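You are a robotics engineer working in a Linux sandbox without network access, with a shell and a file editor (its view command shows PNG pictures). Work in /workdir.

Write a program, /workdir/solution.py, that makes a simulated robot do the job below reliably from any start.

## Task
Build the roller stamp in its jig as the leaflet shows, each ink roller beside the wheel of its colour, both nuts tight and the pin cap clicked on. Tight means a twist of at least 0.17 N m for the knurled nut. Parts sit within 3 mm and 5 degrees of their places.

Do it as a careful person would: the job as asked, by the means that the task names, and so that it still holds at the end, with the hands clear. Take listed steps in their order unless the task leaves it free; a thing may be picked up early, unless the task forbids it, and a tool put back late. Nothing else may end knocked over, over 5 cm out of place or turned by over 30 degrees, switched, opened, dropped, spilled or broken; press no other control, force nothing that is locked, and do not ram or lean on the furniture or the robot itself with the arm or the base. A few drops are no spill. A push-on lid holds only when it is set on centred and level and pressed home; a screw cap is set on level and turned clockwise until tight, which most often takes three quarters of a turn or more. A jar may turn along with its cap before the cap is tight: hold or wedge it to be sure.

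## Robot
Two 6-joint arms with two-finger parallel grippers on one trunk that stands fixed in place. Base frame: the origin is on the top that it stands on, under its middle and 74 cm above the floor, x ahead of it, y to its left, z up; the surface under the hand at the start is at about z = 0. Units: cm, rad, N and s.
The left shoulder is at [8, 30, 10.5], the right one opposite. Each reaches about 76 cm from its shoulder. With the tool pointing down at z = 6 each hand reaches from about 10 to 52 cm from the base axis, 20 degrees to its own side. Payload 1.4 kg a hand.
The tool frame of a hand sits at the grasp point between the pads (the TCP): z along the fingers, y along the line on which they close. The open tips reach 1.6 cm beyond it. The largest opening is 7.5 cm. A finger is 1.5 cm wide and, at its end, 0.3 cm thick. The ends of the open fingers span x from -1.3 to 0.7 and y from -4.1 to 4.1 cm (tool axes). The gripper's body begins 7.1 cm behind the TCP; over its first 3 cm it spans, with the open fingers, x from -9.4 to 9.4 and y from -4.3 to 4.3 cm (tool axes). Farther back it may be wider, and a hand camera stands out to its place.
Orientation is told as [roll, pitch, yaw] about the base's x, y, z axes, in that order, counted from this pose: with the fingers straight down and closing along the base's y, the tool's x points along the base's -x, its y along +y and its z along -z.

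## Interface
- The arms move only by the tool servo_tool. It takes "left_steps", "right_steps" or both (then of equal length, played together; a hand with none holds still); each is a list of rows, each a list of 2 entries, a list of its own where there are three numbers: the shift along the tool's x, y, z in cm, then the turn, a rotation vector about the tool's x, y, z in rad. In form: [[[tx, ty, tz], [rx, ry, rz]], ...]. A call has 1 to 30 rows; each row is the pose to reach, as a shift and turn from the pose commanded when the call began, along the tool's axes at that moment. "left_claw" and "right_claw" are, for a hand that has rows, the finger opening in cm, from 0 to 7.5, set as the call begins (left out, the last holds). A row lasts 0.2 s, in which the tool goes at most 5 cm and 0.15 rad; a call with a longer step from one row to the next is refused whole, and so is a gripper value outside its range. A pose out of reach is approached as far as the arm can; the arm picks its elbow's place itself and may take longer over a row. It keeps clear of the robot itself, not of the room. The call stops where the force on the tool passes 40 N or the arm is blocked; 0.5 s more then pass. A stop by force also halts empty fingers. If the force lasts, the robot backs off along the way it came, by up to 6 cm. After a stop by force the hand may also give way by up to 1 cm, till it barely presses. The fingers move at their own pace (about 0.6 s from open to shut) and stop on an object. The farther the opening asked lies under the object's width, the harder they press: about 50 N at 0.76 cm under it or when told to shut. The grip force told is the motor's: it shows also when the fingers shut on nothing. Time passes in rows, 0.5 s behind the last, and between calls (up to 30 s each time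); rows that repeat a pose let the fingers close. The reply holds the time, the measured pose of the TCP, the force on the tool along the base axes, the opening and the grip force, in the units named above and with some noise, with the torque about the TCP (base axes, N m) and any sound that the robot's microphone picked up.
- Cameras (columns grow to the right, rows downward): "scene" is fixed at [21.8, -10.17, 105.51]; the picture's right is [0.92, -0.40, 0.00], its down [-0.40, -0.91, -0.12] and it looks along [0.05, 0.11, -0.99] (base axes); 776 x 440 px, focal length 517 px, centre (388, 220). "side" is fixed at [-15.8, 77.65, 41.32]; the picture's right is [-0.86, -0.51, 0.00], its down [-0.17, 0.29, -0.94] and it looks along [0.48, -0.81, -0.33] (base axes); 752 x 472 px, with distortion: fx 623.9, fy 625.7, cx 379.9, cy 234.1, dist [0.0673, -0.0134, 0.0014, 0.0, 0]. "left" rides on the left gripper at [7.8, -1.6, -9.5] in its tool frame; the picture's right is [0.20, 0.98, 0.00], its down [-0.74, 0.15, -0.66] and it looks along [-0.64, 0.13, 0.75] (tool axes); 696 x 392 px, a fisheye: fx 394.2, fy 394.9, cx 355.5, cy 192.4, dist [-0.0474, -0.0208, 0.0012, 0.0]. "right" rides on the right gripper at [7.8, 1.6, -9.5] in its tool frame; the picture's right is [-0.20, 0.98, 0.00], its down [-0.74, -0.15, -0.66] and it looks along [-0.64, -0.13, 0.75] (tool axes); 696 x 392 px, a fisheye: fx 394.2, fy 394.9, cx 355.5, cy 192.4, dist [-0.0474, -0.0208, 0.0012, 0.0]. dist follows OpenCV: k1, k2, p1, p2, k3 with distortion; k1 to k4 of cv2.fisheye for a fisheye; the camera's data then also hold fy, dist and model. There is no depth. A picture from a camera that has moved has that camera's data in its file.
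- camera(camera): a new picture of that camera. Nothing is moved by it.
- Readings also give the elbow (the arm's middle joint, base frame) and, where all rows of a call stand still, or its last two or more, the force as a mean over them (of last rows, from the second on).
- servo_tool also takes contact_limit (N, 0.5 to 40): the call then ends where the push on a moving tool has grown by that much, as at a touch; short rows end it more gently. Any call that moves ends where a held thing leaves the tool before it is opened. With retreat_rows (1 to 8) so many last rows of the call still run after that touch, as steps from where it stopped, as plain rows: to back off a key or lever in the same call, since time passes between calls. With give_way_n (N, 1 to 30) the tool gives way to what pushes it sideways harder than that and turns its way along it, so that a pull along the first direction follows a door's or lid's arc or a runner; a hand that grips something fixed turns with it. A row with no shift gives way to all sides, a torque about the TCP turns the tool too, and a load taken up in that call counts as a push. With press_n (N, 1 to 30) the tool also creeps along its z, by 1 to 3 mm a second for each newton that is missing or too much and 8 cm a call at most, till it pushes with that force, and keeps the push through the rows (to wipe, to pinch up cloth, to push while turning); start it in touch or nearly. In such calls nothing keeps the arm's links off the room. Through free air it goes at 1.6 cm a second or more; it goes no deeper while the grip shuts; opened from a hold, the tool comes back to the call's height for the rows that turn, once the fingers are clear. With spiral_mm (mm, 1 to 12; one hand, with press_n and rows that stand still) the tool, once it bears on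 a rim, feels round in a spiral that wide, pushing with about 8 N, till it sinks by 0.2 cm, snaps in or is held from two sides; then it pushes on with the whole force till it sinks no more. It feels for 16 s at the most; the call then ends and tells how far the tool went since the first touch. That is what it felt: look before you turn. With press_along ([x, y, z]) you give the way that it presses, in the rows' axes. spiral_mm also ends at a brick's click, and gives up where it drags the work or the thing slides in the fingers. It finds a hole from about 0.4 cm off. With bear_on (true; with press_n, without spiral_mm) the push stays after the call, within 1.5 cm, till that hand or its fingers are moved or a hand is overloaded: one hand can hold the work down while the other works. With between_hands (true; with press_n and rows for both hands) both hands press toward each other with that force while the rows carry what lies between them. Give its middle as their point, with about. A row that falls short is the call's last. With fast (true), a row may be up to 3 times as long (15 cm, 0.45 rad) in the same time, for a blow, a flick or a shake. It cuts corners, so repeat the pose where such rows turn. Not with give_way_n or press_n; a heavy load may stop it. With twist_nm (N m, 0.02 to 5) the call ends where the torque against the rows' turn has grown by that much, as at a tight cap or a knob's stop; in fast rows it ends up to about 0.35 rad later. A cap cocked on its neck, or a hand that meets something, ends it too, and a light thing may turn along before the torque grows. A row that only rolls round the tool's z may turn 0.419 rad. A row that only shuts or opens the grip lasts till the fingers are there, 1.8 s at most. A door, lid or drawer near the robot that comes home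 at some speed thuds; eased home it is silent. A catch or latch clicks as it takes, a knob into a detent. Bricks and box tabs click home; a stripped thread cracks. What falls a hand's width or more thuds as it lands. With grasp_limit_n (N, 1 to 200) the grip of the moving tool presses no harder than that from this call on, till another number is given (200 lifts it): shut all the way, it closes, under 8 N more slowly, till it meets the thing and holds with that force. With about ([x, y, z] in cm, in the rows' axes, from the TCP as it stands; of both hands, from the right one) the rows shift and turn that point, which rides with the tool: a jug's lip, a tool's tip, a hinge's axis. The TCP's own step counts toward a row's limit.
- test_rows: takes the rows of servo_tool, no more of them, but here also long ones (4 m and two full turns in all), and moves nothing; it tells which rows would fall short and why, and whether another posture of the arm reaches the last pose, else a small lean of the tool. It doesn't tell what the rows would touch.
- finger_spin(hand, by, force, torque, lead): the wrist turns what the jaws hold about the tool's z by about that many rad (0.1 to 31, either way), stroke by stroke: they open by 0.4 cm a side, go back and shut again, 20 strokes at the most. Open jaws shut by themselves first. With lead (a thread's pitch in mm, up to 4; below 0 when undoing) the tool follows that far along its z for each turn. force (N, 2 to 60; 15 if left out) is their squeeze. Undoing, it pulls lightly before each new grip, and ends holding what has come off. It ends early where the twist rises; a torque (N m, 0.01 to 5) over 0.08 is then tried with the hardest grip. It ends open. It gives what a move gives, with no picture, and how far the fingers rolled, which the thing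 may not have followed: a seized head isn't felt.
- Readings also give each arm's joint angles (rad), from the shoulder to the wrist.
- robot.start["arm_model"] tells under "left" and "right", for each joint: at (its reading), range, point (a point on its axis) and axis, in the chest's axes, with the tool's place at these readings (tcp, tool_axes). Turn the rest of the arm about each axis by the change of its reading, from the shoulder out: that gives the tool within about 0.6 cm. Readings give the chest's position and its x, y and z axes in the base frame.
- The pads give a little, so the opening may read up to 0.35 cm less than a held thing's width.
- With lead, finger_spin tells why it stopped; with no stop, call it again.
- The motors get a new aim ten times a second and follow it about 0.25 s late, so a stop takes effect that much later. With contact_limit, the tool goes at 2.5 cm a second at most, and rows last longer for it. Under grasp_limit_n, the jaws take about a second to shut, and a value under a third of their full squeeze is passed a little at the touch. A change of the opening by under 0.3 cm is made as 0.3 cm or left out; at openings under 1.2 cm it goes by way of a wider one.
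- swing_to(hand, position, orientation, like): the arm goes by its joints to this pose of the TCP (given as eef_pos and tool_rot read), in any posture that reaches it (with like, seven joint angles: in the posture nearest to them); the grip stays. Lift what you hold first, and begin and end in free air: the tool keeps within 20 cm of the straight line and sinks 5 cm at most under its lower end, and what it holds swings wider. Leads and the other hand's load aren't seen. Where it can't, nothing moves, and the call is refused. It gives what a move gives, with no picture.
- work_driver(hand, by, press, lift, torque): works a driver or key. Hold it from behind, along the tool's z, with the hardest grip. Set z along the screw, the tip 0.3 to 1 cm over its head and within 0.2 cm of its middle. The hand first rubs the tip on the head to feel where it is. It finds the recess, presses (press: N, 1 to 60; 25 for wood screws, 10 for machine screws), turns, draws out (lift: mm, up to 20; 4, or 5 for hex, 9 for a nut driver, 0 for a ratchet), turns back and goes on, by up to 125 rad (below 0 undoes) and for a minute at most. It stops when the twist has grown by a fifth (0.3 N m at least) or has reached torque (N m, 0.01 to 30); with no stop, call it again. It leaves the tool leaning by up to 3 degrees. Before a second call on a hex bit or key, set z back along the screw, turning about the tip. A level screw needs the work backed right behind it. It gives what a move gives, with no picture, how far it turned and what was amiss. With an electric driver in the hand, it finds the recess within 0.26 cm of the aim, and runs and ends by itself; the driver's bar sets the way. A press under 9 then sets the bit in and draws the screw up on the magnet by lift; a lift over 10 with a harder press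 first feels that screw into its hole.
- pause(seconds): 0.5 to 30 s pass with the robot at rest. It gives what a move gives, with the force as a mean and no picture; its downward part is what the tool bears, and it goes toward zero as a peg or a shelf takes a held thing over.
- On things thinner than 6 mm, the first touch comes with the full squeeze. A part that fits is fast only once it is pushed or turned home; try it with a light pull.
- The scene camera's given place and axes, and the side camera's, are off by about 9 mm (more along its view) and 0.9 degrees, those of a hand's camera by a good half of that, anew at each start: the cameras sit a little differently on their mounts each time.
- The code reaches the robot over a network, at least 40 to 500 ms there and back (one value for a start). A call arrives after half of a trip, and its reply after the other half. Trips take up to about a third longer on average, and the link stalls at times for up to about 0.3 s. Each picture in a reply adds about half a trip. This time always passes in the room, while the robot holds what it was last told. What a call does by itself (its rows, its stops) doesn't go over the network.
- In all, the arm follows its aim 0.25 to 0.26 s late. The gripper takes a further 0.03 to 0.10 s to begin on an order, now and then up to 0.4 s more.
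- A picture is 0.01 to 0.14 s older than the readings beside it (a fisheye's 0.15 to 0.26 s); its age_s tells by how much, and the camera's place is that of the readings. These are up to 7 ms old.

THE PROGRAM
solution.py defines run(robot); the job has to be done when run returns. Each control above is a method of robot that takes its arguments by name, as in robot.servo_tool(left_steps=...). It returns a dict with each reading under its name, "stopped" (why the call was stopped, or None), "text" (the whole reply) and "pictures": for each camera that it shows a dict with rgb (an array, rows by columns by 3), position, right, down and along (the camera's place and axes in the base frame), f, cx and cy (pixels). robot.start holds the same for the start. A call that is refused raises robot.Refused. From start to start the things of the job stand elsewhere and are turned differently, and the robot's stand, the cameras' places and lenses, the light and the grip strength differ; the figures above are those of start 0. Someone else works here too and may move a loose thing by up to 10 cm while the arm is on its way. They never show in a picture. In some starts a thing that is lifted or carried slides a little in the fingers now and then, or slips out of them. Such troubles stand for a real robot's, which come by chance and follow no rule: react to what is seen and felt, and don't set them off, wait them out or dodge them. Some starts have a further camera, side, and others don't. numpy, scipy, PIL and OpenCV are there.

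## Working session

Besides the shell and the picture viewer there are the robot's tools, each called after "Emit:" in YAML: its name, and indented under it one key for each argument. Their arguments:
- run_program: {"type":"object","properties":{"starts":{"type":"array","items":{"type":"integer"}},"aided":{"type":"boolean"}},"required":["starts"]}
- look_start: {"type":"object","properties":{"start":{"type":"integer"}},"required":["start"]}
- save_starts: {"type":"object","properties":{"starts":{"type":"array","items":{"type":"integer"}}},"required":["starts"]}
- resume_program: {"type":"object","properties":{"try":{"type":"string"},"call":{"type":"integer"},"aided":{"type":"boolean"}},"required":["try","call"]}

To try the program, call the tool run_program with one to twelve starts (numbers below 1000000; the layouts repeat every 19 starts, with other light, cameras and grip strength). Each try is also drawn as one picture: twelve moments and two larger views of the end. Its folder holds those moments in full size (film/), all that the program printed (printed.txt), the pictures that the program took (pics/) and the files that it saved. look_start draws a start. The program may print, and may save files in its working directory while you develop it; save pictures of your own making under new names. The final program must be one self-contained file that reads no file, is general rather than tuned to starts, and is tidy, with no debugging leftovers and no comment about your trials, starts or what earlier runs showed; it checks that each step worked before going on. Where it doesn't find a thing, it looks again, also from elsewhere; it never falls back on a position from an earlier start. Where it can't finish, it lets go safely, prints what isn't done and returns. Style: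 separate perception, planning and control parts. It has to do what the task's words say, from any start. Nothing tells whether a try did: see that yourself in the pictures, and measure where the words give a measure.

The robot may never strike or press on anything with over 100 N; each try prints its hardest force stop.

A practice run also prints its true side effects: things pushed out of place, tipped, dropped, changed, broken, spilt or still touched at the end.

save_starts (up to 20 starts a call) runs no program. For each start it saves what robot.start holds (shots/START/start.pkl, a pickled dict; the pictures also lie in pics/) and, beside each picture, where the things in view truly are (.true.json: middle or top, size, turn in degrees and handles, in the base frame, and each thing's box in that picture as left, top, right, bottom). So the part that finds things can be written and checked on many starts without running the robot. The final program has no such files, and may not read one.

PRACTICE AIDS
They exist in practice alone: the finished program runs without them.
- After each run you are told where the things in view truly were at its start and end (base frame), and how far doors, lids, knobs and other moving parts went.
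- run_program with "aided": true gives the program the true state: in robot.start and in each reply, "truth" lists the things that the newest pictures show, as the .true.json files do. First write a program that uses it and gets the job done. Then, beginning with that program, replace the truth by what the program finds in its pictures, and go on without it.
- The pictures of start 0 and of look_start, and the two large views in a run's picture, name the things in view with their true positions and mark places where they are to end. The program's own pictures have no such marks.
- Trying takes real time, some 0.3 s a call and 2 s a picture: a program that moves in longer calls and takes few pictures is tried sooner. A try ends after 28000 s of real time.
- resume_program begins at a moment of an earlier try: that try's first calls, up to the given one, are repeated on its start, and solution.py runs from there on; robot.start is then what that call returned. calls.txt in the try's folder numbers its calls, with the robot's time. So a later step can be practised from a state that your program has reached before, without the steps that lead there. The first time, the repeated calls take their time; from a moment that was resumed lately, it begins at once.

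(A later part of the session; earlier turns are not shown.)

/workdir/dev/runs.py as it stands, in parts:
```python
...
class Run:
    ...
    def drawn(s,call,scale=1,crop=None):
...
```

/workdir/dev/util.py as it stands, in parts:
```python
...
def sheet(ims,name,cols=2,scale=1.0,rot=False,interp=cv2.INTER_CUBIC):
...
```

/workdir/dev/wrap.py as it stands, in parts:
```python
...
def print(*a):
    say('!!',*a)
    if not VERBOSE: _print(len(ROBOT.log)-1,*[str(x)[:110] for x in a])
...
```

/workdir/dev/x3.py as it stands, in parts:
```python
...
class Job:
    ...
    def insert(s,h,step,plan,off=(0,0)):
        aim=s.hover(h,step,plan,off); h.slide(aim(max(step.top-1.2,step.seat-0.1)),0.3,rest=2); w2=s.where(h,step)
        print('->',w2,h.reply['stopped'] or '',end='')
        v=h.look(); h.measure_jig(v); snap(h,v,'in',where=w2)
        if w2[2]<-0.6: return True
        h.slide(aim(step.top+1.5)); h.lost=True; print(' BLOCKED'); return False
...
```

```bash
cd /workdir && cat src/70_job.py; cat dev/wrap.py dev/show.py dev/replay.py dev/mkresume.py dev/runs.py build.py
```

```text
# ======================================================================================
# The job
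# ======================================================================================

class Job:
    """Goes through the leaflet's steps; after a mishap it withdraws, looks again and tries anew."""

    TRIES = 8

    def __init__(self, robot):
        self.robot = robot
        self.calibration = Calibration(robot.start)
        self.table = Table(self.calibration)
        self.hands = {side: Hand(robot, side, self.table) for side in SIDES}
        self.scene_pose = None
        self.unsure = False

    def use(self, side=None):
        """Parks the other hand, or both."""
        for hand in self.hands.values():
            if hand.side != side:
                hand.park()
        return self.hands.get(side)

    def arm_solids(self):
        return [solid for hand in self.hands.values() for solid in arm_solids(hand.kinematics, hand.joints)]

    def scene_view(self):
        self.use()
        view = View(self.robot.camera(camera="scene")["pictures"]["scene"])
        view.pose = view.pose if self.scene_pose is None else self.scene_pose
        return view

    def hand_views(self, plan):
        """Each hand with its pictures from the tool poses that plan(hand) gives."""
        for hand in self.hands.values():
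            for tool in plan(hand):
                self.use(hand.side).land(tool, 7.5)
                yield hand, hand.look()

    def lookouts(self):
        return self.hand_views(lambda hand: plan_lookouts(hand.kinematics, hand.side, self.table.obstacles()))

    def jig_views(self):
        return self.hand_views(lambda hand: plan_jig_views(hand.kinematics, hand.side, self.calibration.jig(), self.table.obstacles()))

    def get_bearings(self):
        """Finds the jig, and measures the hands and all cameras against it."""
        for hand in self.hands.values():
            hand.fold()
        scene = self.scene_view()
        views = chain([scene], (view for _, view in self.lookouts()))
        rough = next((jig for jig in map(find_jig, views) if jig is not None), None)
        if rough is None:
            raise Mishap("the jig is nowhere to be seen")
        self.calibration.expect_jig(rough)
        self.map_table(scene)
        measured = 0
        for hand, view in self.jig_views():
            measured += hand.measure_jig(view)
            if measured == 2:
                self.calibration.orient_jig(view, hand.beside_jig(view))
        if measured < 2:
            raise Mishap("the jig can't be measured")
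        self.scene_pose = scene.pose = fit_camera(scene, moved(BOARD + FRAME, self.calibration.frame()))
        self.use()
        self.map_table(scene)

    def map_table(self, scene):
        self.table.leaflet, self.table.bars, self.table.loose = find_leaflet(scene, self.calibration.jig()), None, []
        self.table.survey(scene, self.arm_solids())

    def look_for(self, shapes):
        """Looks round the table with the hands until parts of these shapes are found."""
        if set(shapes) & set(self.table.missing()):
            for hand, view in self.lookouts():
                self.table.survey(view, hand.own_solids(view))
                if not set(shapes) & set(self.table.missing()):
                    break

    def is_mounted(self, step):
        for hand, view in self.jig_views():
            hand.measure_jig(view)
            verdict = hand.judge(view, step)
            if verdict is not None:
                return verdict
        return None

    def fetch(self, step):
        """The hand that has taken the step's part, in a grasp with which it can mount it."""
        for _ in range(3):
            scene = self.scene_view()
            self.table.survey(scene, self.arm_solids())
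            self.look_for([step.shape])
            pick, way = Planner(self.table, step).choose(plan_spots(self.table, scene, step.shape))
            if pick is None:
                break
            hand = self.use(pick.side)
            hand.take(pick)
            if way is None:
                return hand
            hand.set_down(way)
        raise Mishap(f"no {step.shape.name} can be taken to its rod")

    def mount(self, step):
        if not (self.unsure and self.is_mounted(step)):
            self.unsure = False
            hand = self.fetch(step)
            self.unsure = True
            if not hand.mount(step) and self.is_mounted(step) is False:
                raise Mishap(f"the {step.shape.name} is not in its place")
        self.unsure = False
        self.table.built.append(step)

    def tighten(self, step):
        side, tilt = Planner(self.table, step).regrasp()
        self.use(side).tighten(step, tilt)

    def click(self, step):
        side, tilt = Planner(self.table, step).regrasp()
        self.use(side).click(step, tilt)

    def tasks(self):
        """What there is to do, each with its name."""
        tasks = [("finding the jig", self.get_bearings)]
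        for step in STEPS:
            tasks.append((f"mounting the {step.shape.name}", partial(self.mount, step)))
            if step.shape is NUT:
                tasks.append(("tightening the nut", partial(self.tighten, step)))
        return tasks + [("clicking on the pin cap", partial(self.click, STEPS[-1]))]

    def withdraw(self):
        for hand in self.hands.values():
            for _ in range(3):
                try:
                    hand.withdraw()
                    break
                except Mishap as mishap:
                    print(f"while withdrawing: {mishap}")

    def attempt(self, name, task):
        for _ in range(self.TRIES):
            try:
                task()
                return True
            except Mishap as mishap:
                print(f"{name}: {mishap}")
                self.withdraw()
        return False


def run(robot):
    job = Job(robot)
    tasks = job.tasks()
    while tasks and job.attempt(*tasks[0]):
        del tasks[0]
    job.withdraw()
    print("Not done: " + ", ".join(name for name, _ in tasks) if tasks else "The stamp is built.")
import pickle, time, sys, traceback, base64
np.set_printoptions(precision=2,suppress=True,linewidth=200)
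BY={st.shape.name:st.shape for st in STEPS}
RESUME=globals().get('RESUME'); VERBOSE=globals().get('VERBOSE',False)
class Logged:
    def __init__(s,robot): s._r=robot; s.Refused=robot.Refused; s.start=robot.start; s.log=[('start',{},s._slim(robot.start))]; s.clock=0
    def _slim(s,r):
        r=dict(r); r['pictures']={c:{k:v for k,v in p.items() if k!='rgb'} for c,p in (r.get('pictures') or {}).items()}; return r
    def __getattr__(s,name):
        def call(**a):
            try: r=getattr(s._r,name)(**a)
            except s.Refused as e: s.log.append((name,a,{'refused':str(e)})); raise
            s.log.append((name,a,s._slim(r))); s.clock=r.get('clock',s.clock)
            if r.get('heard'): say('heard',r['heard'])
            if r.get('stopped'): say('STOP',r['stopped'])
            return r
        return call
NOTES=[]; LINES=[]
def note(tag,**k): NOTES.append(dict(tag=tag,call=len(ROBOT.log)-1,**k))
def say(*a):
    LINES.append('%4d %5.0f '%(len(ROBOT.log)-1,ROBOT.clock)+' '.join('%.2f'%x if isinstance(x,float) else str(x) for x in a))
    if VERBOSE: sys.stdout.write(LINES[-1]+'\n')
_print=print
def print(*a):
    say('!!',*a)
    if not VERBOSE: _print(len(ROBOT.log)-1,*[str(x)[:110] for x in a])
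def freeze(x):
    if isinstance(x,Shape): return ('__shape',x.name)
    if isinstance(x,tuple) and hasattr(x,'_fields'): return ('__nt',type(x).__name__,[freeze(y) for y in x])
    if isinstance(x,list): return [freeze(y) for y in x]
    if isinstance(x,dict): return {k:freeze(v) for k,v in x.items() if k not in ('robot','table','calibration','nominal','hands','reply')}
    return x.copy() if isinstance(x,np.ndarray) else x
def thaw(x):
    if isinstance(x,tuple) and len(x) and isinstance(x[0],str) and x[0]=='__shape': return BY[x[1]]
    if isinstance(x,tuple) and len(x) and isinstance(x[0],str) and x[0]=='__nt': return globals()[x[1]](*[thaw(y) for y in x[2]])
    if isinstance(x,list): return [thaw(y) for y in x]
    if isinstance(x,dict): return {k:thaw(v) for k,v in x.items()}
    return x.copy() if isinstance(x,np.ndarray) else x
def parts_of(job): return [job,job.table,job.calibration,*job.hands.values()]
def wrapper(owner,name):
    def deco(f):
        old=getattr(owner,name) if owner else globals()[name]
        def new(*a,**k): return f(old,*a,**k)
        setattr(owner,name,new) if owner else globals().__setitem__(name,new)
    return deco
@wrapper(Job,'__init__')
def _(old,s,robot):
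    global JOB
    JOB=s; s.index=0
    if RESUME: robot.start=RESUME['start']
    old(s,robot)
    if RESUME:
        for o,d in zip(parts_of(s),RESUME['state']): o.__dict__.update(thaw(d))
@wrapper(Job,'tasks')
def _(old,s): return old(s)[s.index:globals().get('UNTIL')]
@wrapper(Job,'attempt')
def _(old,s,name,task):
    def noted():
        note('check',index=s.index,data=dict(start=ROBOT.start,state=[freeze(o.__dict__) for o in parts_of(s)])); say('==',s.index,name); task()
    r=old(s,name,noted); s.index+=1; return r
@wrapper(None,'fit_outline')
def _(old,view,bodies,placing,size,fixed=()):
    fit=old(view,bodies,placing,size,fixed); kind=sys._getframe(2).f_code.co_name
    if kind=='match': kind=sys._getframe(3).f_code.co_name
    if kind!='find_plate':
        e=visible_edges(view.camera,[x for b,f in zip(bodies,placing(fit.x)) for x in moved(b,f)]+list(fixed),2.5); f,seen=find_edges(view,e,2.5) if len(e.points) else ([],[])
        note('fit',kind=kind,pixels=np.float16(e.pixels),found=np.float16(f),seen=np.array(seen),support=fit.support,count=fit.count,x=fit.x)
        say('   ',kind.split('_')[1],'%.2f/%d x2 %.0f'%(fit.support,fit.count,fit.x@fit.x),'LOW' if fit.support<0.65 else '')
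    return fit
@wrapper(None,'presence')
def _(old,*a): r=old(*a); say('    presence',r and float(r)); return r
@wrapper(Table,'survey')
def _(old,s,view,solids):
    r=old(s,view,solids); note('survey',seen=freeze(r),pose=view.pose.copy())
    if not hasattr(view,'side') and len(s.built)>0:
        for p in r:
            if p.score>0.75 and all(apart(p.pose,q.pose)>1.5 for q in LAST): say('NEW',p.shape.name,p.pose[:2,3],p.score)
    if not hasattr(view,'side'): LAST[:]=s.loose
    else: say('    near',*['%s(%.1f,%.1f)%.0f'%(p.shape.name[:8],*p.pose[:2,3],100*p.score) for p in r[:5]])
    return r
LAST=[]
@wrapper(Hand,'take')
def _(old,s,pick):
    say('take',pick.part.shape.name,pick.side,'tilt',pick.tilt,'yaw',float(pick.yaw),pick.part.pose[:2,3],'score',float(pick.part.score),'cost',float(pick.cost)); return old(s,pick)
@wrapper(Hand,'measure_load')
def _(old,s,view):
    h=s.held.copy(); old(s,view); d=s.held@inverse(h); say('    held shift',(s.held-h)[:3,3],'turn',rot_log(d[:3,:3]),'w',float(s.width))
@wrapper(Hand,'slide')
def _(old,s,tool,*a,**k):
    old(s,tool,*a,**k)
    if k.get('rest')!=0: say('    slide',sys._getframe(2).f_code.co_name,'err',(s.tool-tool)[:3,3],'z',float(s.tool[2,3]))
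@wrapper(Hand,'hover')
def _(old,s,step,place,beside):
    old(s,step,place,beside); say('    hover',s.load_offset(step),'beside',beside,'release',float(place.release-step.seat))
@wrapper(Hand,'nudge')
def _(old,s,*a): r=old(s,*a); say('    nudge',float(r),'w',float(s.width)); return r
@wrapper(Hand,'set_down')
def _(old,s,way): say('set_down',way.part.pose[:2,3]); old(s,way)
_run=run
def run(robot):
    global ROBOT
    ROBOT=Logged(robot)
    try: _run(ROBOT)
    except Exception: print(traceback.format_exc()[-110:]); say(traceback.format_exc())
    finally:
        if not VERBOSE: pickle.dump((ROBOT.log,NOTES),open('log.pkl','wb')); open('lines.txt','w').write('\n'.join(LINES)+'\n')
"""show.py RUN:call,call,... [RUN:...] [-h half]"""
import sys; sys.path.insert(0,'/workdir/dev')
from runs import *; from util import sheet
A=sys.argv[1:]; h=None
if '-h' in A: h=int(A[-1]); A=A[:-2]
ims=[]
for a in A:
    name,calls=a.split(':'); R=Run(name); cs=[]
    for c in calls.split(','):
        cs+=[k for k in R.files if int(c.split('-')[0])<=k<=int(c.split('-')[-1])]
    ims+=[R.drawn(c) if h is None else R.drawn(c,180/h,(350,160,h)) for c in cs]
sheet(ims,'/tmp/a.png',2 if h is None else 4)
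"""replay.py RUN from_call to_call: runs the present code on the logged replies"""
import sys; sys.path.insert(0,'/workdir/dev')
from runs import *
def replay(name,first,last,hook=None):
    R=Run(name); c=R.check(first); G={'RESUME':c['data'],'VERBOSE':True}
    for f in sorted(glob.glob('/workdir/src/*.py'))+['/workdir/dev/wrap.py']: exec(compile(open(f).read(),f,'exec'),G)
    class End(BaseException): pass
    class Fake:
        class Refused(Exception): pass
        start=c['data']['start']; k=c['call']
        def __getattr__(s,name):
            def call(**a):
                k=s.k+1
                if name=='camera':
                    while k<len(R.log) and R.log[k][0]!='camera': k+=1
                elif k<len(R.log) and R.log[k][0]=='camera': return next(R.log[j][2] for j in range(s.k,-1,-1) if R.log[j][0]!='camera')
                if k>last or k>=len(R.log): raise End
                s.k=k; r=dict(R.log[k][2]); G['ROBOT'].log[:]=[None]*k
                if name=='camera':
                    if a['camera']!=R.log[k][1]['camera']: print('diverged at',k); raise End
                    r['pictures']={a['camera']:R.picture(k)}
                return r
            return call
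    if hook: hook(G)
    try: G['run'](Fake())
    except End: pass
    return G
if __name__=='__main__': replay(sys.argv[1],int(sys.argv[2]),int(sys.argv[3]))
import sys; sys.path.insert(0,'/workdir/dev')
from runs import *; import base64
R=Run(sys.argv[1]); n=R.check(int(sys.argv[2]))
open('/workdir/dev/resume_data.py','w').write('import pickle,base64\nRESUME=pickle.loads(base64.b64decode(%r))\n'%base64.b64encode(pickle.dumps(n['data'])).decode())
print(R.dir,'call',n['call'],'task',n['index'])
import glob,pickle,cv2,numpy as np,sys,os
class Run:
    def __init__(s,name):
        s.dir=sorted(glob.glob(f'/workdir/runs/{name}*'),key=len)[0]; s.log,s.notes=pickle.load(open(s.dir+'/log.pkl','rb'))
        files=[x for x in sorted(glob.glob(s.dir+'/pics/*.png'),key=lambda x:int(x.split('/')[-1].split('_')[0])) if '/000_' not in x]
        s.files=dict(zip([i for i,l in enumerate(s.log) if l[0]=='camera'],files))
    def rgb(s,call): return cv2.imread(s.files[call])[:,:,::-1].copy()
    def picture(s,call): p=dict(list(s.log[call][2]['pictures'].values())[0]); p['rgb']=s.rgb(call); return p
    def check(s,call): return [n for n in s.notes if n['tag']=='check' and n['call']<=call][-1]
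    def drawn(s,call,scale=1,crop=None):
        im=cv2.resize(s.rgb(call),None,fx=scale,fy=scale,interpolation=cv2.INTER_CUBIC)
        for n in s.notes:
            if n['tag']=='fit' and n['call']==call:
                for p,a,se in zip(n['pixels'].astype(float),n['found'],n['seen']):
                    u=np.round((p+0.5)*scale-0.5).astype(int); im[u[1]:u[1]+1+(scale>2),u[0]:u[0]+1+(scale>2)]=(0,255,0) if se and abs(a)<0.9 else (255,160,0) if se else (255,0,0)
        if crop: x,y,h=crop; im=np.ascontiguousarray(im[int(max(y-h,0)*scale):int((y+h)*scale),int(max(x-h,0)*scale):int((x+h)*scale)])
        cv2.putText(im,str(call),(5,18),0,0.6,(255,0,255),2); return im
import glob,sys
files=sorted(glob.glob('/workdir/src/*.py'))+sys.argv[1:]
open('/workdir/solution.py','w').write('\n\n\n'.join(open(f).read().strip('\n') for f in files)+'\n')
```

```bash
cd /workdir && awk '$1>=440' runs/016_start3/lines.txt | head -120
```

```text
 441   812     hover [-0.07  0.06  0.38] beside (0, 0, 0) release 0.00
 442   814     slide thread err [ 0.01 -0.1   0.05] z 13.39
 443   816     slide mount err [-0.03 -0.15 -0.04] z 11.35
 445   818     slide mount err [ 0.3  -0.21  0.02] z 12.89
 446   818     jig 0.78/475 x2 3 
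 447   820     presence 0.40
 447   820 == 15 mounting the grip
 450   826 take grip right tilt 0.32 yaw 0.52 [ 26.29 -19.44] score 0.92 cost 1.64
 453   834     near nut(43.6,-6.8)95 pin cap(33.5,-30.6)93 nut(42.6,-18.6)93 pin cap(29.0,0.6)72 grip(26.0,-19.7)71
 453   834     part 0.64/157 x2 0 LOW
 456   838     part 0.54/202 x2 0 LOW
 459   844     slide take err [-0.03  0.12  0.13] z 5.86
 462   848     slide take err [-0.07 -0.06 -0.  ] z 8.72
 463   848     load 0.72/254 x2 1 
 463   848     held shift [ 0.17 -0.   -0.09] turn [-0.    0.02  0.  ] w 2.82
 466   854     load 0.72/205 x2 1 
 466   854     held shift [ 0.01  0.01 -0.07] turn [-0.   -0.01  0.  ] w 2.82
 466   854     jig 0.80/356 x2 1 
 472   862     hover [-0.08  0.01  0.39] beside (0, 0, 0) release 0.00
 473   865     slide thread err [-0.12 -0.02 -0.06] z 17.15
 474   868     slide mount err [-0.12 -0.06 -0.05] z 7.71
 476   871     slide mount err [0.18 0.08 0.5 ] z 9.68
 477   871     jig 0.63/983 x2 13 LOW
 478   874     presence 0.53
 478   874 == 16 mounting the side plate
 481   880 take side plate left tilt 0.20 yaw -1.57 [43.86  6.19] score 1.00 cost 2.41
 484   888     near nut(43.6,-6.9)94
 484   888     part 0.74/91 x2 0 
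 487   891     part 0.71/99 x2 0 
 490   896     slide take err [-0.11 -0.31  0.13] z 2.63
 493   900     slide take err [-0.05 -0.15 -0.29] z 5.20
 494   900     load 0.84/220 x2 3 
 494   900     held shift [-0.04  0.01 -0.01] turn [ 0.   -0.    0.01] w 3.04
 497   904     load 0.79/226 x2 0 
 497   904     held shift [ 0. -0.  0.] turn [ 0. -0.  0.] w 3.04
 497   904     jig 0.94/79 x2 0 
 499   907     hover [-0.05 -0.05  0.52] beside (0, 0, 0) release 0.00
 500   910     slide thread err [-0.14  0.04  0.07] z 13.18
 501   911     slide mount err [-0.08  0.02  0.  ] z 12.97
 503   913     slide mount err [ 0.06 -0.03  0.13] z 14.60
 504   913     jig 0.90/316 x2 5 
 505   915     presence 0.51
 505   915 == 17 mounting the nut
 508   922 take nut left tilt 0.45 yaw -1.40 [43.81 -6.74] score 0.91 cost 6.41
 511   932     near nut(43.5,-7.0)93 nut(42.7,-18.7)83
 511   932     part 0.86/108 x2 0 
 514   936     part 0.79/120 x2 0 
 517   941     slide take err [-0.12 -0.13  0.06] z 2.05
 519   944     slide take err [ 0.05 -0.12 -0.13] z 4.85
 520   944     load 0.83/104 x2 0 
 520   944     held shift [-0.04  0.01  0.02] turn [-0.   -0.01  0.  ] w 2.33
 524   954     load 0.63/63 x2 0 LOW
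 524   954     held shift [-0.   -0.    0.01] turn [-0. -0.  0.] w 2.33
 524   954     jig 0.55/189 x2 2 LOW
 527   957     jig 0.57/180 x2 2 LOW
 531   962     hover [-0.04 -0.02  0.39] beside (0, 0, 0) release 0.00
 532   964     slide thread err [-0.04 -0.04  0.24] z 14.10
 536   973     slide mount err [0.22 0.01 0.05] z 15.69
 537   973     jig 0.59/444 x2 2 LOW
 538   974     presence 0.56
 538   974 == 18 tightening the nut
 542   984     jig 0.51/337 x2 1 LOW
 542   984 !! tightening the nut: the stamp does not show as it should
 544   990 == 18 tightening the nut
 547   997     jig 0.53/355 x2 1 LOW
 547   997 !! tightening the nut: the stamp does not show as it should
 549  1003 == 18 tightening the nut
 552  1010     jig 0.57/379 x2 1 LOW
 552  1010 !! tightening the nut: the stamp does not show as it should
 554  1016 == 18 tightening the nut
 557  1023     jig 0.55/363 x2 1 LOW
 557  1023 !! tightening the nut: the stamp does not show as it should
 559  1029 == 18 tightening the nut
 562  1036     jig 0.54/388 x2 1 LOW
 562  1036 !! tightening the nut: the stamp does not show as it should
 564  1042 == 18 tightening the nut
 567  1048     jig 0.55/347 x2 1 LOW
 567  1048 !! tightening the nut: the stamp does not show as it should
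 569  1055 == 18 tightening the nut
 572  1062     jig 0.54/338 x2 1 LOW
 572  1062 !! tightening the nut: the stamp does not show as it should
 574  1068 == 18 tightening the nut
 577  1074     jig 0.55/386 x2 1 LOW
 577  1074 !! tightening the nut: the stamp does not show as it should
 579  1081 !! Not done: tightening the nut, mounting the nut, tightening the nut, mounting the pin cap, clicking on the pin cap
```

```bash
cd /workdir && python dev/show.py 016_start3:453,456,477,524,537,542
```

```text
(no output)
```

View /tmp/a.png

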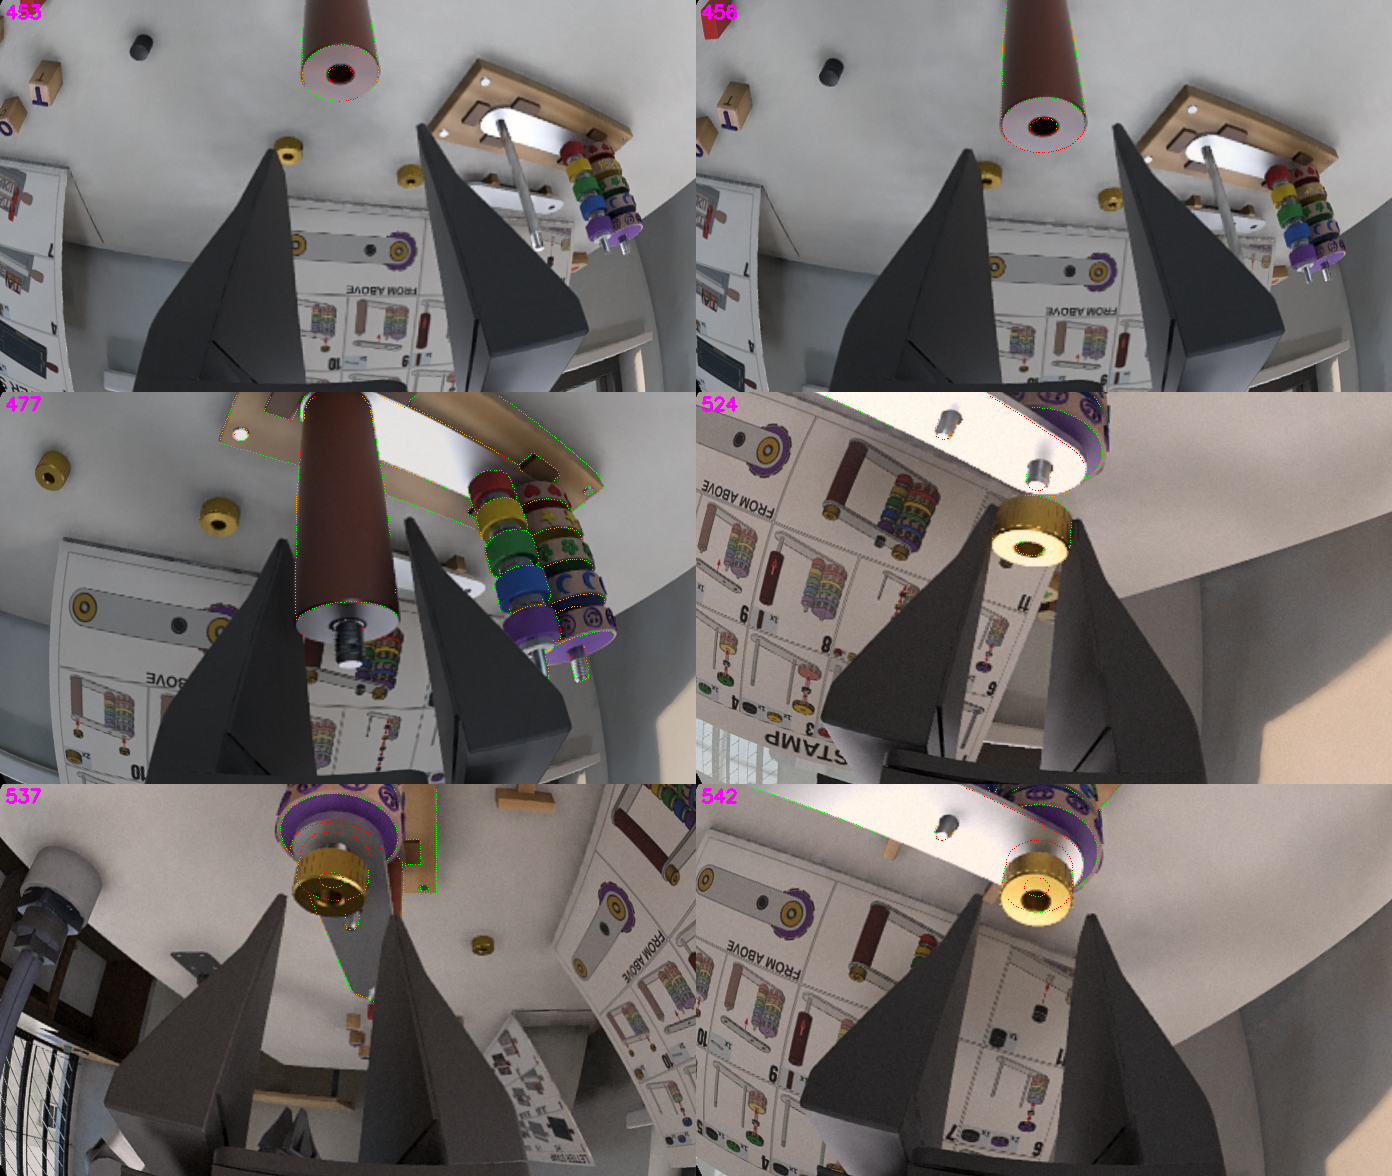

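```bash
cd /workdir && for s in 2 5; do echo "--- $s"; awk '/== 15/{f=1} f' runs/016_start$s/lines.txt | head -24; done; for s in 1 6 18; do echo "--- $s"; awk '/== 15/{f=1} f' runs/016_start$s/lines.txt | head -9; done
```

```text
--- 2
 429   798 == 15 mounting the grip
 432   805 take grip right tilt 0.32 yaw 0.00 [ 42.09 -18.68] score 0.80 cost 1.66
 435   813     near nut(46.4,-15.0)88 nut(45.9,-5.4)81 grip(41.9,-18.7)68
 435   813     part 0.45/154 x2 0 LOW
 435   813 !! mounting the grip: the grip is not where it was seen
 437   818 == 15 mounting the grip
 441   824     near
 444   828     near
 447   833     near nut(45.8,-5.2)95 nut(46.1,-14.6)94 pin cap(40.7,1.7)90 grip(41.9,-18.4)88 pin cap(40.8,4.8)82
 449   840 take grip right tilt 0.32 yaw 0.35 [ 41.89 -18.35] score 0.88 cost 1.64
 452   845     near nut(45.8,-5.4)93 nut(46.2,-14.9)83 side pla(43.0,6.6)74 pin cap(52.0,-49.4)70 pin cap(40.7,4.3)68
 452   845 !! mounting the grip: the grip is not where it was seen
 454   851 == 15 mounting the grip
 458   856     near
 461   861     near
 464   866     near nut(45.8,-5.2)95 nut(46.1,-14.7)95 pin cap(40.6,1.5)91 grip(41.7,-18.1)88 pin cap(40.8,4.6)84
 467   870     near nut(58.3,28.8)76 pin cap(28.2,-2.1)76 pin cap(28.2,-4.8)76 pin cap(28.2,3.5)73 pin cap(28.2,0.7)73
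 470   875     near pin cap(15.0,-21.9)90 pin cap(28.3,-0.8)70
 473   880     near pin cap(15.5,-22.5)96 nut(45.6,-5.4)92 grip(41.9,-18.6)89 nut(46.2,-14.9)84 pin cap(40.6,1.0)82
 475   888 take grip right tilt 0.32 yaw -0.87 [ 43.35 -20.3 ] score 0.72 cost 1.94
 478   894     near grip(42.1,-19.3)64
 478   894     part 0.53/93 x2 1 LOW
 478   894 !! mounting the grip: the grip is not where it was seen
 480   900 == 15 mounting the grip
--- 5
 463   903 == 15 mounting the grip
 466   910 take grip right tilt 0.45 yaw 0.00 [ 54.09 -26.54] score 0.89 cost 2.07
 469   917     near pin cap(65.0,-28.7)66
 469   917 !! mounting the grip: the grip is not where it was seen
 471   924 == 15 mounting the grip
 472   924 take grip right tilt 0.45 yaw 0.00 [ 54.09 -26.54] score 0.89 cost 2.07
 475   931     near pin cap(65.0,-28.7)65
 475   931 !! mounting the grip: the grip is not where it was seen
 477   937 == 15 mounting the grip
 481   943     near
 484   948     near nut(58.4,29.0)76
 487   953     near nut(42.6,-4.4)97 nut(41.2,-17.5)95 pin cap(41.3,12.6)75 side pla(43.3,6.9)63
 490   958     near nut(40.7,-17.1)93 nut(40.4,-3.8)82 pin cap(28.3,-4.0)73 pin cap(28.2,-1.0)70 nut(58.8,38.8)69
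 493   964     near pin cap(12.0,-24.3)95 nut(41.6,-4.1)81 pin cap(28.5,12.0)63
 496   969     near pin cap(12.1,-24.5)96 nut(41.3,-17.7)96 nut(42.7,-4.6)94 pin cap(41.6,0.5)94 nut(37.6,-38.8)81
 501   982     near nut(42.8,-4.5)94 nut(41.6,-17.8)94 nut(37.1,-38.9)75 nut(42.0,-44.9)67 nut(23.4,-54.9)66
 504   987     near grip(54.5,-26.7)87
 507   992     near nut(42.8,-4.5)96 grip(54.4,-26.7)92 grip(52.0,-26.4)81 pin cap(41.5,0.6)72 side pla(43.4,6.9)70
 507   992 take grip right tilt 0.32 yaw -0.17 [ 52.03 -26.35] score 0.81 cost 1.95
 510   998     near grip(54.6,-26.9)76 pin cap(64.6,-30.1)68
 510   998 !! mounting the grip: the grip is not where it was seen
 512  1004 == 15 mounting the grip
 516  1010     near
 519  1015     near nut(58.4,29.1)76
--- 1
 462   977 == 15 mounting the grip
 465   983 take grip right tilt 0.32 yaw -0.17 [28.8  -0.28] score 0.72 cost 1.82
 468   996     near nut(45.7,-3.6)96 pin cap(24.1,-20.5)95 nut(46.7,-12.2)89 nut(37.9,-38.1)74
 468   996 !! mounting the grip: the grip is not where it was seen
 471  1007 == 15 mounting the grip
 475  1013     near nut(58.9,31.4)62
 478  1018     near nut(58.9,29.7)80
 481  1024     near nut(45.9,-3.4)96 nut(46.7,-12.2)95 grip(28.3,-2.0)66 grip(64.4,29.7)64
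 484  1030     near pin cap(23.9,-19.8)93 grip(27.7,0.2)91 nut(58.8,39.7)70 pin cap(28.8,4.5)65 grip(24.7,4.9)63
--- 6
 436   937 == 15 mounting the grip
 439   944 take grip right tilt 0.32 yaw 0.35 [27.2 -5. ] score 0.73 cost 1.94
 442   955     near nut(38.7,-5.0)90 nut(45.4,-8.7)77 pin cap(27.8,5.0)75 pin cap(27.9,11.6)69 nut(37.2,-38.3)65
 442   955 !! mounting the grip: the grip is not where it was seen
 444   963 == 15 mounting the grip
 448   970     near pin cap(39.1,8.0)68
 451   976     near
 454   981     near nut(46.3,-7.9)96 nut(38.8,-5.1)88 pin cap(40.3,4.3)78 pin cap(40.2,9.7)76 pin cap(40.3,13.0)73
 456   992 take grip right tilt 0.32 yaw 1.57 [26.42 -9.46] score 0.72 cost 2.09
--- 18
 460   877 == 15 mounting the grip
 463   883 take grip left tilt 0.60 yaw -0.35 [56.77  5.73] score 0.81 cost 3.46
 466   892     near grip(57.1,5.4)67
 466   892     part 0.47/163 x2 1 LOW
 466   892 !! mounting the grip: the grip is not where it was seen
 468   899 == 15 mounting the grip
 472   905     near nut(46.0,4.9)94 nut(47.5,23.0)88
 475   910     near nut(48.1,23.1)93 nut(46.4,5.1)85 pin cap(41.3,41.9)83 grip(56.5,6.0)73 pin cap(41.4,38.9)72
 478   915     near nut(46.4,4.7)97 grip(56.6,5.6)91 nut(48.0,23.0)90 grip(54.1,6.7)72 pin cap(36.9,-30.3)68
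```

```bash
cd /workdir && python dev/show.py 016_start2:435,452 016_start5:469,510 016_start1:468 016_start18:466
```

```text
(no output)
```

View /tmp/a.png

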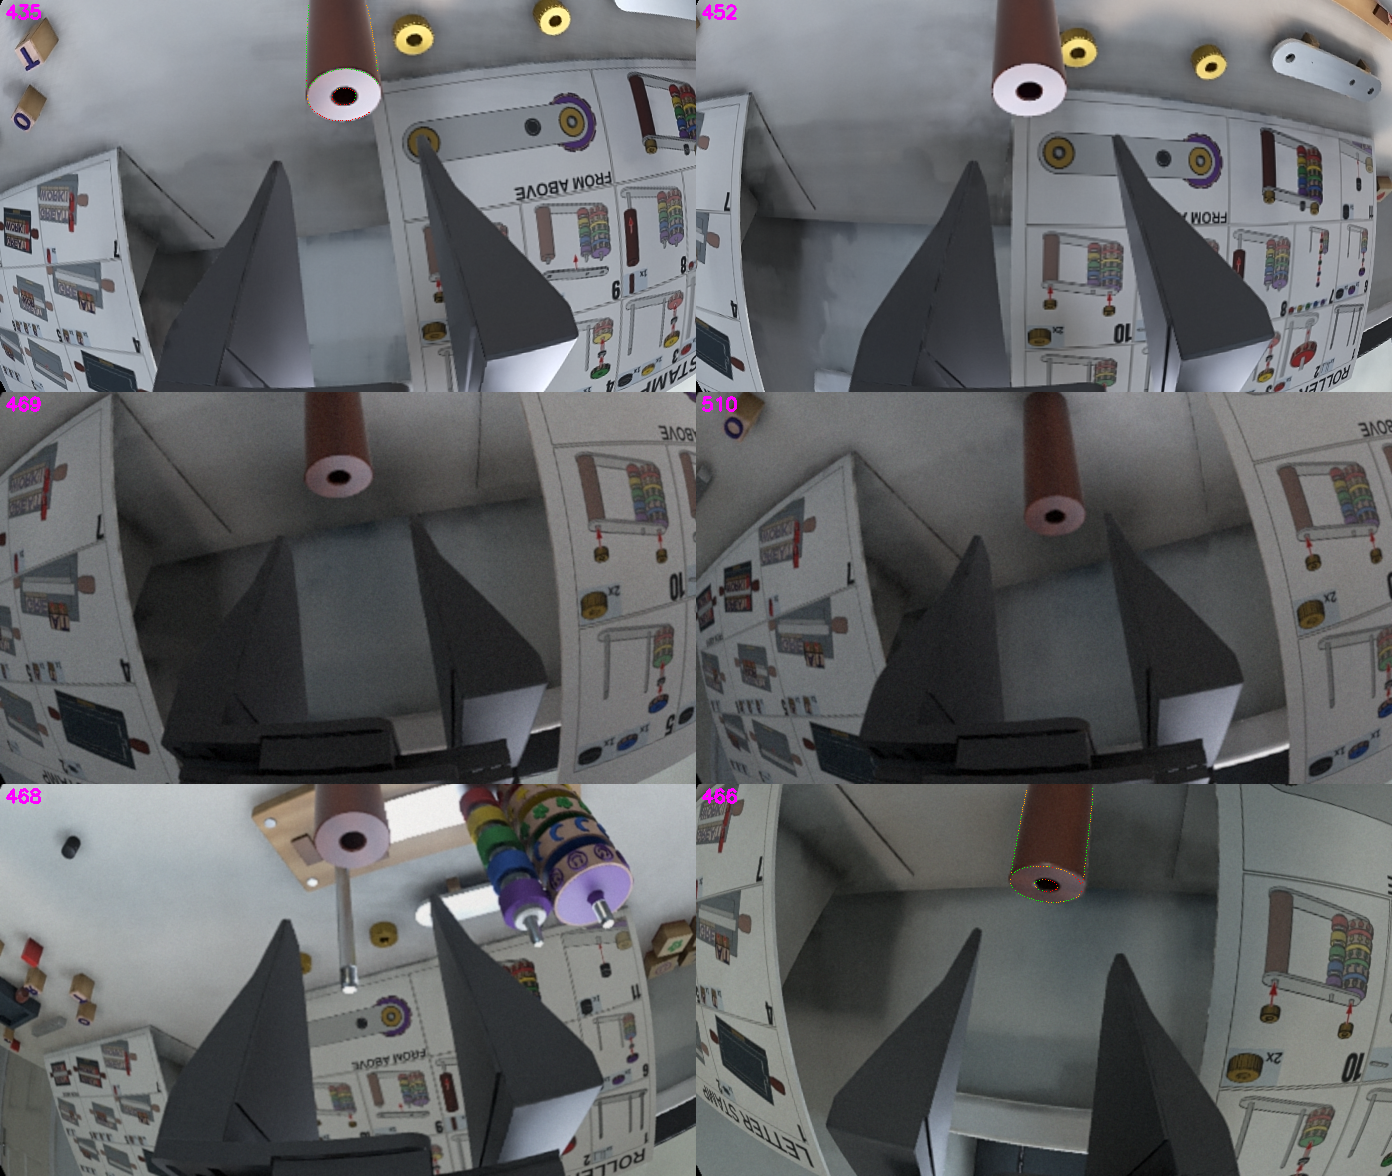

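```bash
cd /workdir && cat > /tmp/z.py <<'E'
import sys; sys.path.insert(0,'/workdir/dev')
from runs import *; from util import sheet
ims=[]
for a in sys.argv[1:]:
    n,c,x,y,h=a.split(':'); R=Run(n); h=int(h); x=int(x); y=max(int(y),h)
    ims.append(R.drawn(int(c),230/h,(x,y,h))[:460,:460])
ims=[np.pad(i,((0,460-i.shape[0]),(0,460-i.shape[1]),(0,0))) for i in ims]
sheet(ims,'/tmp/a.png',3)
E
python /tmp/z.py 016_start2:435:345:65:65 016_start18:466:350:65:65 016_start3:456:345:90:75; cp /tmp/z.py dev/zoom.py
```

```text
(no output)
```

View /tmp/a.png

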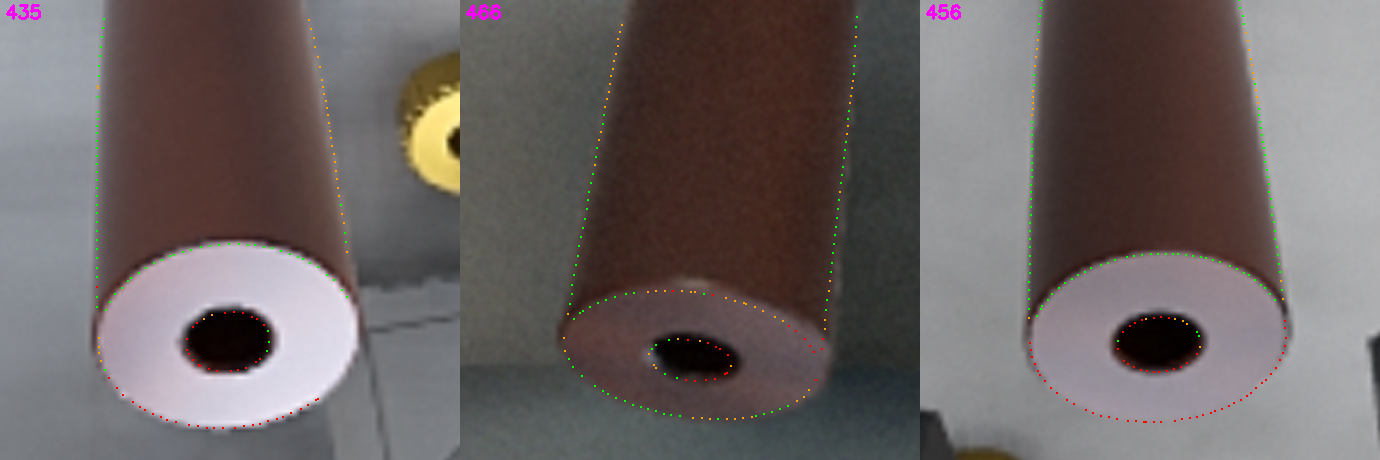

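```bash
cd /workdir && awk '$1>=455 && $1<=720' runs/016_start11/lines.txt | grep -v "near" | cut -c1-150 | head -130
```

```text
 456  1017     slide take err [ 0.3  -0.24  0.42] z 5.46
 457  1017     load 0.78/106 x2 0 
 457  1017     held shift [0.   0.   0.03] turn [0. 0. 0.] w 2.33
 460  1024     load 0.68/99 x2 0 
 460  1024     held shift [-0.01  0.01  0.01] turn [ 0. -0. -0.] w 2.33
 460  1024     jig 0.83/432 x2 2 
 466  1034     hover [-0.08 -0.06  0.39] beside (0, 0, 0) release 0.00
 467  1037     slide thread err [ 0.01 -0.08 -0.  ] z 13.25
 468  1039     slide mount err [ 0.   -0.08  0.09] z 11.39
 470  1043     slide mount err [ 0.31 -0.2   0.2 ] z 13.07
 471  1043     jig 0.81/576 x2 6 
 472  1046     presence 0.20
 472  1046 == 15 mounting the grip
 475  1052 take grip right tilt 0.45 yaw 0.35 [ 29.58 -19.42] score 0.88 cost 2.12
 478  1061     part 0.48/149 x2 0 LOW
 478  1061 !! mounting the grip: the grip is not where it was seen
 480  1068 == 15 mounting the grip
 481  1068 take grip right tilt 0.45 yaw 0.35 [ 29.58 -19.42] score 0.88 cost 2.12
 484  1077     part 0.47/148 x2 0 LOW
 484  1077 !! mounting the grip: the grip is not where it was seen
 486  1084 == 15 mounting the grip
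 505  1120 take grip left tilt 0.60 yaw -1.05 [ 28.35 -17.75] score 0.78 cost 2.80
 508  1126 !! mounting the grip: the grip is not where it was seen
 510  1135 == 15 mounting the grip
 531  1181 take grip right tilt 0.45 yaw 1.57 [ 32.01 -25.05] score 0.72 cost 2.33
 534  1188 !! mounting the grip: the grip is not where it was seen
 536  1196 == 15 mounting the grip
 575  1274 take grip right tilt 0.45 yaw 0.35 [ 29.28 -19.57] score 0.85 cost 2.39
 578  1281     part 0.63/110 x2 0 LOW
 581  1286     part 0.57/154 x2 0 LOW
 584  1293     slide take err [-0.12  0.08  0.03] z 5.77
 586  1297     slide take err [-0.13  0.06 -0.03] z 8.71
 587  1297     load 0.19/177 x2 1 LOW
 587  1297     load 0.67/130 x2 3 
 587  1297     held shift [-0.04 -0.04 -0.19] turn [ 0.01  0.14 -0.01] w 2.76
 590  1306     load 0.42/105 x2 15 LOW
 590  1306     load 0.45/104 x2 8 LOW
 590  1306     held shift [0. 0. 0.] turn [0. 0. 0.] w 2.76
 590  1306     jig 0.66/155 x2 1 
 596  1316     hover [0.68 0.31 2.22] beside (0, 0, 0) release 0.00
 597  1320     slide thread err [0.29 0.03 3.23] z 19.75
 601  1324     load 0.36/104 x2 17 LOW
 601  1324     load 0.56/102 x2 2 LOW
 601  1324     held shift [0.71 0.02 0.26] turn [-0.    0.05  0.  ] w 2.76
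 601  1324     jig 0.64/144 x2 3 LOW
 607  1334     hover [0.42 0.26 1.58] beside (0, 0, 0) release 0.00
 608  1338     slide thread err [ 0.11 -0.02  2.64] z 19.72
 612  1343     load 0.46/107 x2 6 LOW
 612  1343     load 0.52/104 x2 3 LOW
 612  1343     held shift [0. 0. 0.] turn [0. 0. 0.] w 2.76
 612  1343     jig 0.69/142 x2 2 
 618  1353     hover [0.69 0.73 1.56] beside (0.13, 0, 0) release 0.00
 619  1357     slide thread err [0.45 0.76 2.5 ] z 19.59
 623  1361     load 0.39/117 x2 0 LOW
 623  1361     load 0.65/103 x2 2 
 623  1361     held shift [ 0.9  -0.01  0.13] turn [0.   0.08 0.  ] w 2.76
 623  1361     jig 0.73/136 x2 2 
 629  1372     hover [0.25 0.72 0.92] beside (-0.13, 0, 0) release 0.00
 630  1375     slide thread err [0.17 0.46 1.99] z 19.64
 634  1379     load 0.55/117 x2 1 LOW
 634  1379     load 0.53/113 x2 0 LOW
 634  1379     held shift [0. 0. 0.] turn [0. 0. 0.] w 2.76
 634  1379     jig 0.72/137 x2 0 
 640  1389     hover [0.35 0.13 0.92] beside (0, 0.13, 0.012) release 0.00
 641  1392     slide thread err [ 1.47 -0.04  1.86] z 19.51
 645  1398     load 0.38/128 x2 1 LOW
 645  1398     load 0.63/115 x2 3 LOW
 645  1398     held shift [ 0.3  -0.    0.81] turn [ 0.   -0.05  0.  ] w 2.76
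 645  1398     jig 0.34/357 x2 23 LOW
 648  1406     jig 0.26/469 x2 1 LOW
 654  1422     hover [-1.12 -1.69 -3.33] beside (0, -0.13, -0.012) release 0.00
 655  1424     slide thread err [-0.64 -0.89 -3.69] z 14.83
 656  1428     slide mount err [0.15 0.09 0.2 ] z 9.28
 658  1431     slide mount err [-1.1  -1.46 -2.01] z 7.74
 659  1431     jig 0.27/813 x2 2 LOW
 660  1435     presence -0.26
 665  1449     jig 0.33/752 x2 1 LOW
 665  1449     presence None
 668  1455     jig 0.29/900 x2 1 LOW
 668  1455     presence -0.01
 671  1465     jig 0.22/607 x2 1 LOW
 671  1465     presence -0.08
 674  1470     jig 0.27/695 x2 1 LOW
 674  1470     presence -0.03
 679  1485     jig 0.26/531 x2 0 LOW
 679  1485     presence -0.22
 679  1485 == 16 mounting the side plate
 711  1555 !! mounting the side plate: no side plate can be taken to its rod
 713  1562 == 16 mounting the side plate
```

```bash
cd /workdir && python dev/show.py 016_start11:581,587,590,601,634,645; python - <<'E'
import sys; sys.path.insert(0,'/workdir/dev')
from runs import *
np.set_printoptions(precision=2,suppress=True,linewidth=200)
R=Run('016_start11')
for k in range(586,603):
    n,a,r=R.log[k]
    if n!='camera': print(k,n,len(a.get('right_steps',[])),r['right_eef_pos'],r['right_tool_rot'],r['right_force'],r['right_width'],r['right_joint angles'])
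E
```

```text
586 servo_tool 5 [28.96, -20.12, 8.3] [-0.007, -0.422, 0.332] [0.4, 1.1, -3.8] 2.76 [0.422, -0.298, 0.0, 2.257, 0.763, 1.616, 0.084]
588 servo_tool 27 [34.2, 5.37, 19.72] [0.01, -0.592, 0.853] [-3.2, -6.0, -3.1] 2.76 [0.901, 0.358, 0.0, 1.178, 1.016, 1.587, 0.038]
589 servo_tool 4 [34.09, 5.3, 19.76] [0.012, -0.611, 0.839] [5.5, 3.9, 6.0] 2.76 [0.902, 0.33, 0.0, 1.22, 0.981, 1.595, 0.052]
591 servo_tool 2 [34.22, 5.17, 19.61] [0.009, -0.605, 0.846] [-0.5, 0.3, 9.4] 2.76 [0.899, 0.333, 0.0, 1.22, 0.983, 1.592, 0.044]
592 servo_tool 4 [33.88, 5.23, 19.66] [0.002, -0.637, 0.843] [3.9, 2.5, 7.6] 2.76 [0.911, 0.295, 0.0, 1.283, 0.929, 1.609, 0.054]
593 servo_tool 2 [34.23, 5.18, 19.6] [0.01, -0.614, 0.848] [-5.0, -5.1, 1.7] 2.76 [0.897, 0.323, 0.0, 1.237, 0.967, 1.588, 0.04]
594 servo_tool 4 [33.92, 5.27, 19.67] [0.011, -0.634, 0.831] [4.3, 1.7, 8.8] 2.76 [0.908, 0.3, 0.0, 1.274, 0.935, 1.606, 0.063]
595 servo_tool 2 [34.24, 5.25, 19.62] [0.014, -0.609, 0.846] [-5.2, -4.9, 2.2] 2.76 [0.897, 0.332, 0.0, 1.225, 0.976, 1.587, 0.042]
596 servo_tool 4 [33.93, 5.29, 19.65] [0.009, -0.63, 0.84] [3.6, 0.9, 9.3] 2.76 [0.908, 0.305, 0.0, 1.267, 0.941, 1.602, 0.056]
597 servo_tool 15 [33.8, 5.21, 19.52] [0.014, -0.662, 0.839] [2.5, 0.2, 12.9] 2.76 [0.908, 0.264, 0.0, 1.34, 0.878, 1.599, 0.054]
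598 servo_tool 2 [33.98, 5.49, 19.63] [0.012, -0.611, 0.843] [-2.8, -6.2, 0.7] 2.76 [0.908, 0.332, 0.0, 1.225, 0.974, 1.597, 0.054]
599 servo_tool 2 [34.36, 5.35, 19.63] [0.019, -0.593, 0.848] [-5.2, -4.8, -0.2] 2.76 [0.894, 0.358, 0.0, 1.18, 1.011, 1.578, 0.038]
600 servo_tool 4 [34.0, 5.42, 19.69] [0.018, -0.613, 0.836] [5.4, 2.9, 7.7] 2.76 [0.904, 0.33, 0.0, 1.223, 0.976, 1.593, 0.056]
602 servo_tool 2 [34.09, 5.18, 19.63] [0.014, -0.635, 0.853] [2.6, 3.8, 9.9] 2.76 [0.899, 0.297, 0.0, 1.281, 0.927, 1.585, 0.037]
```

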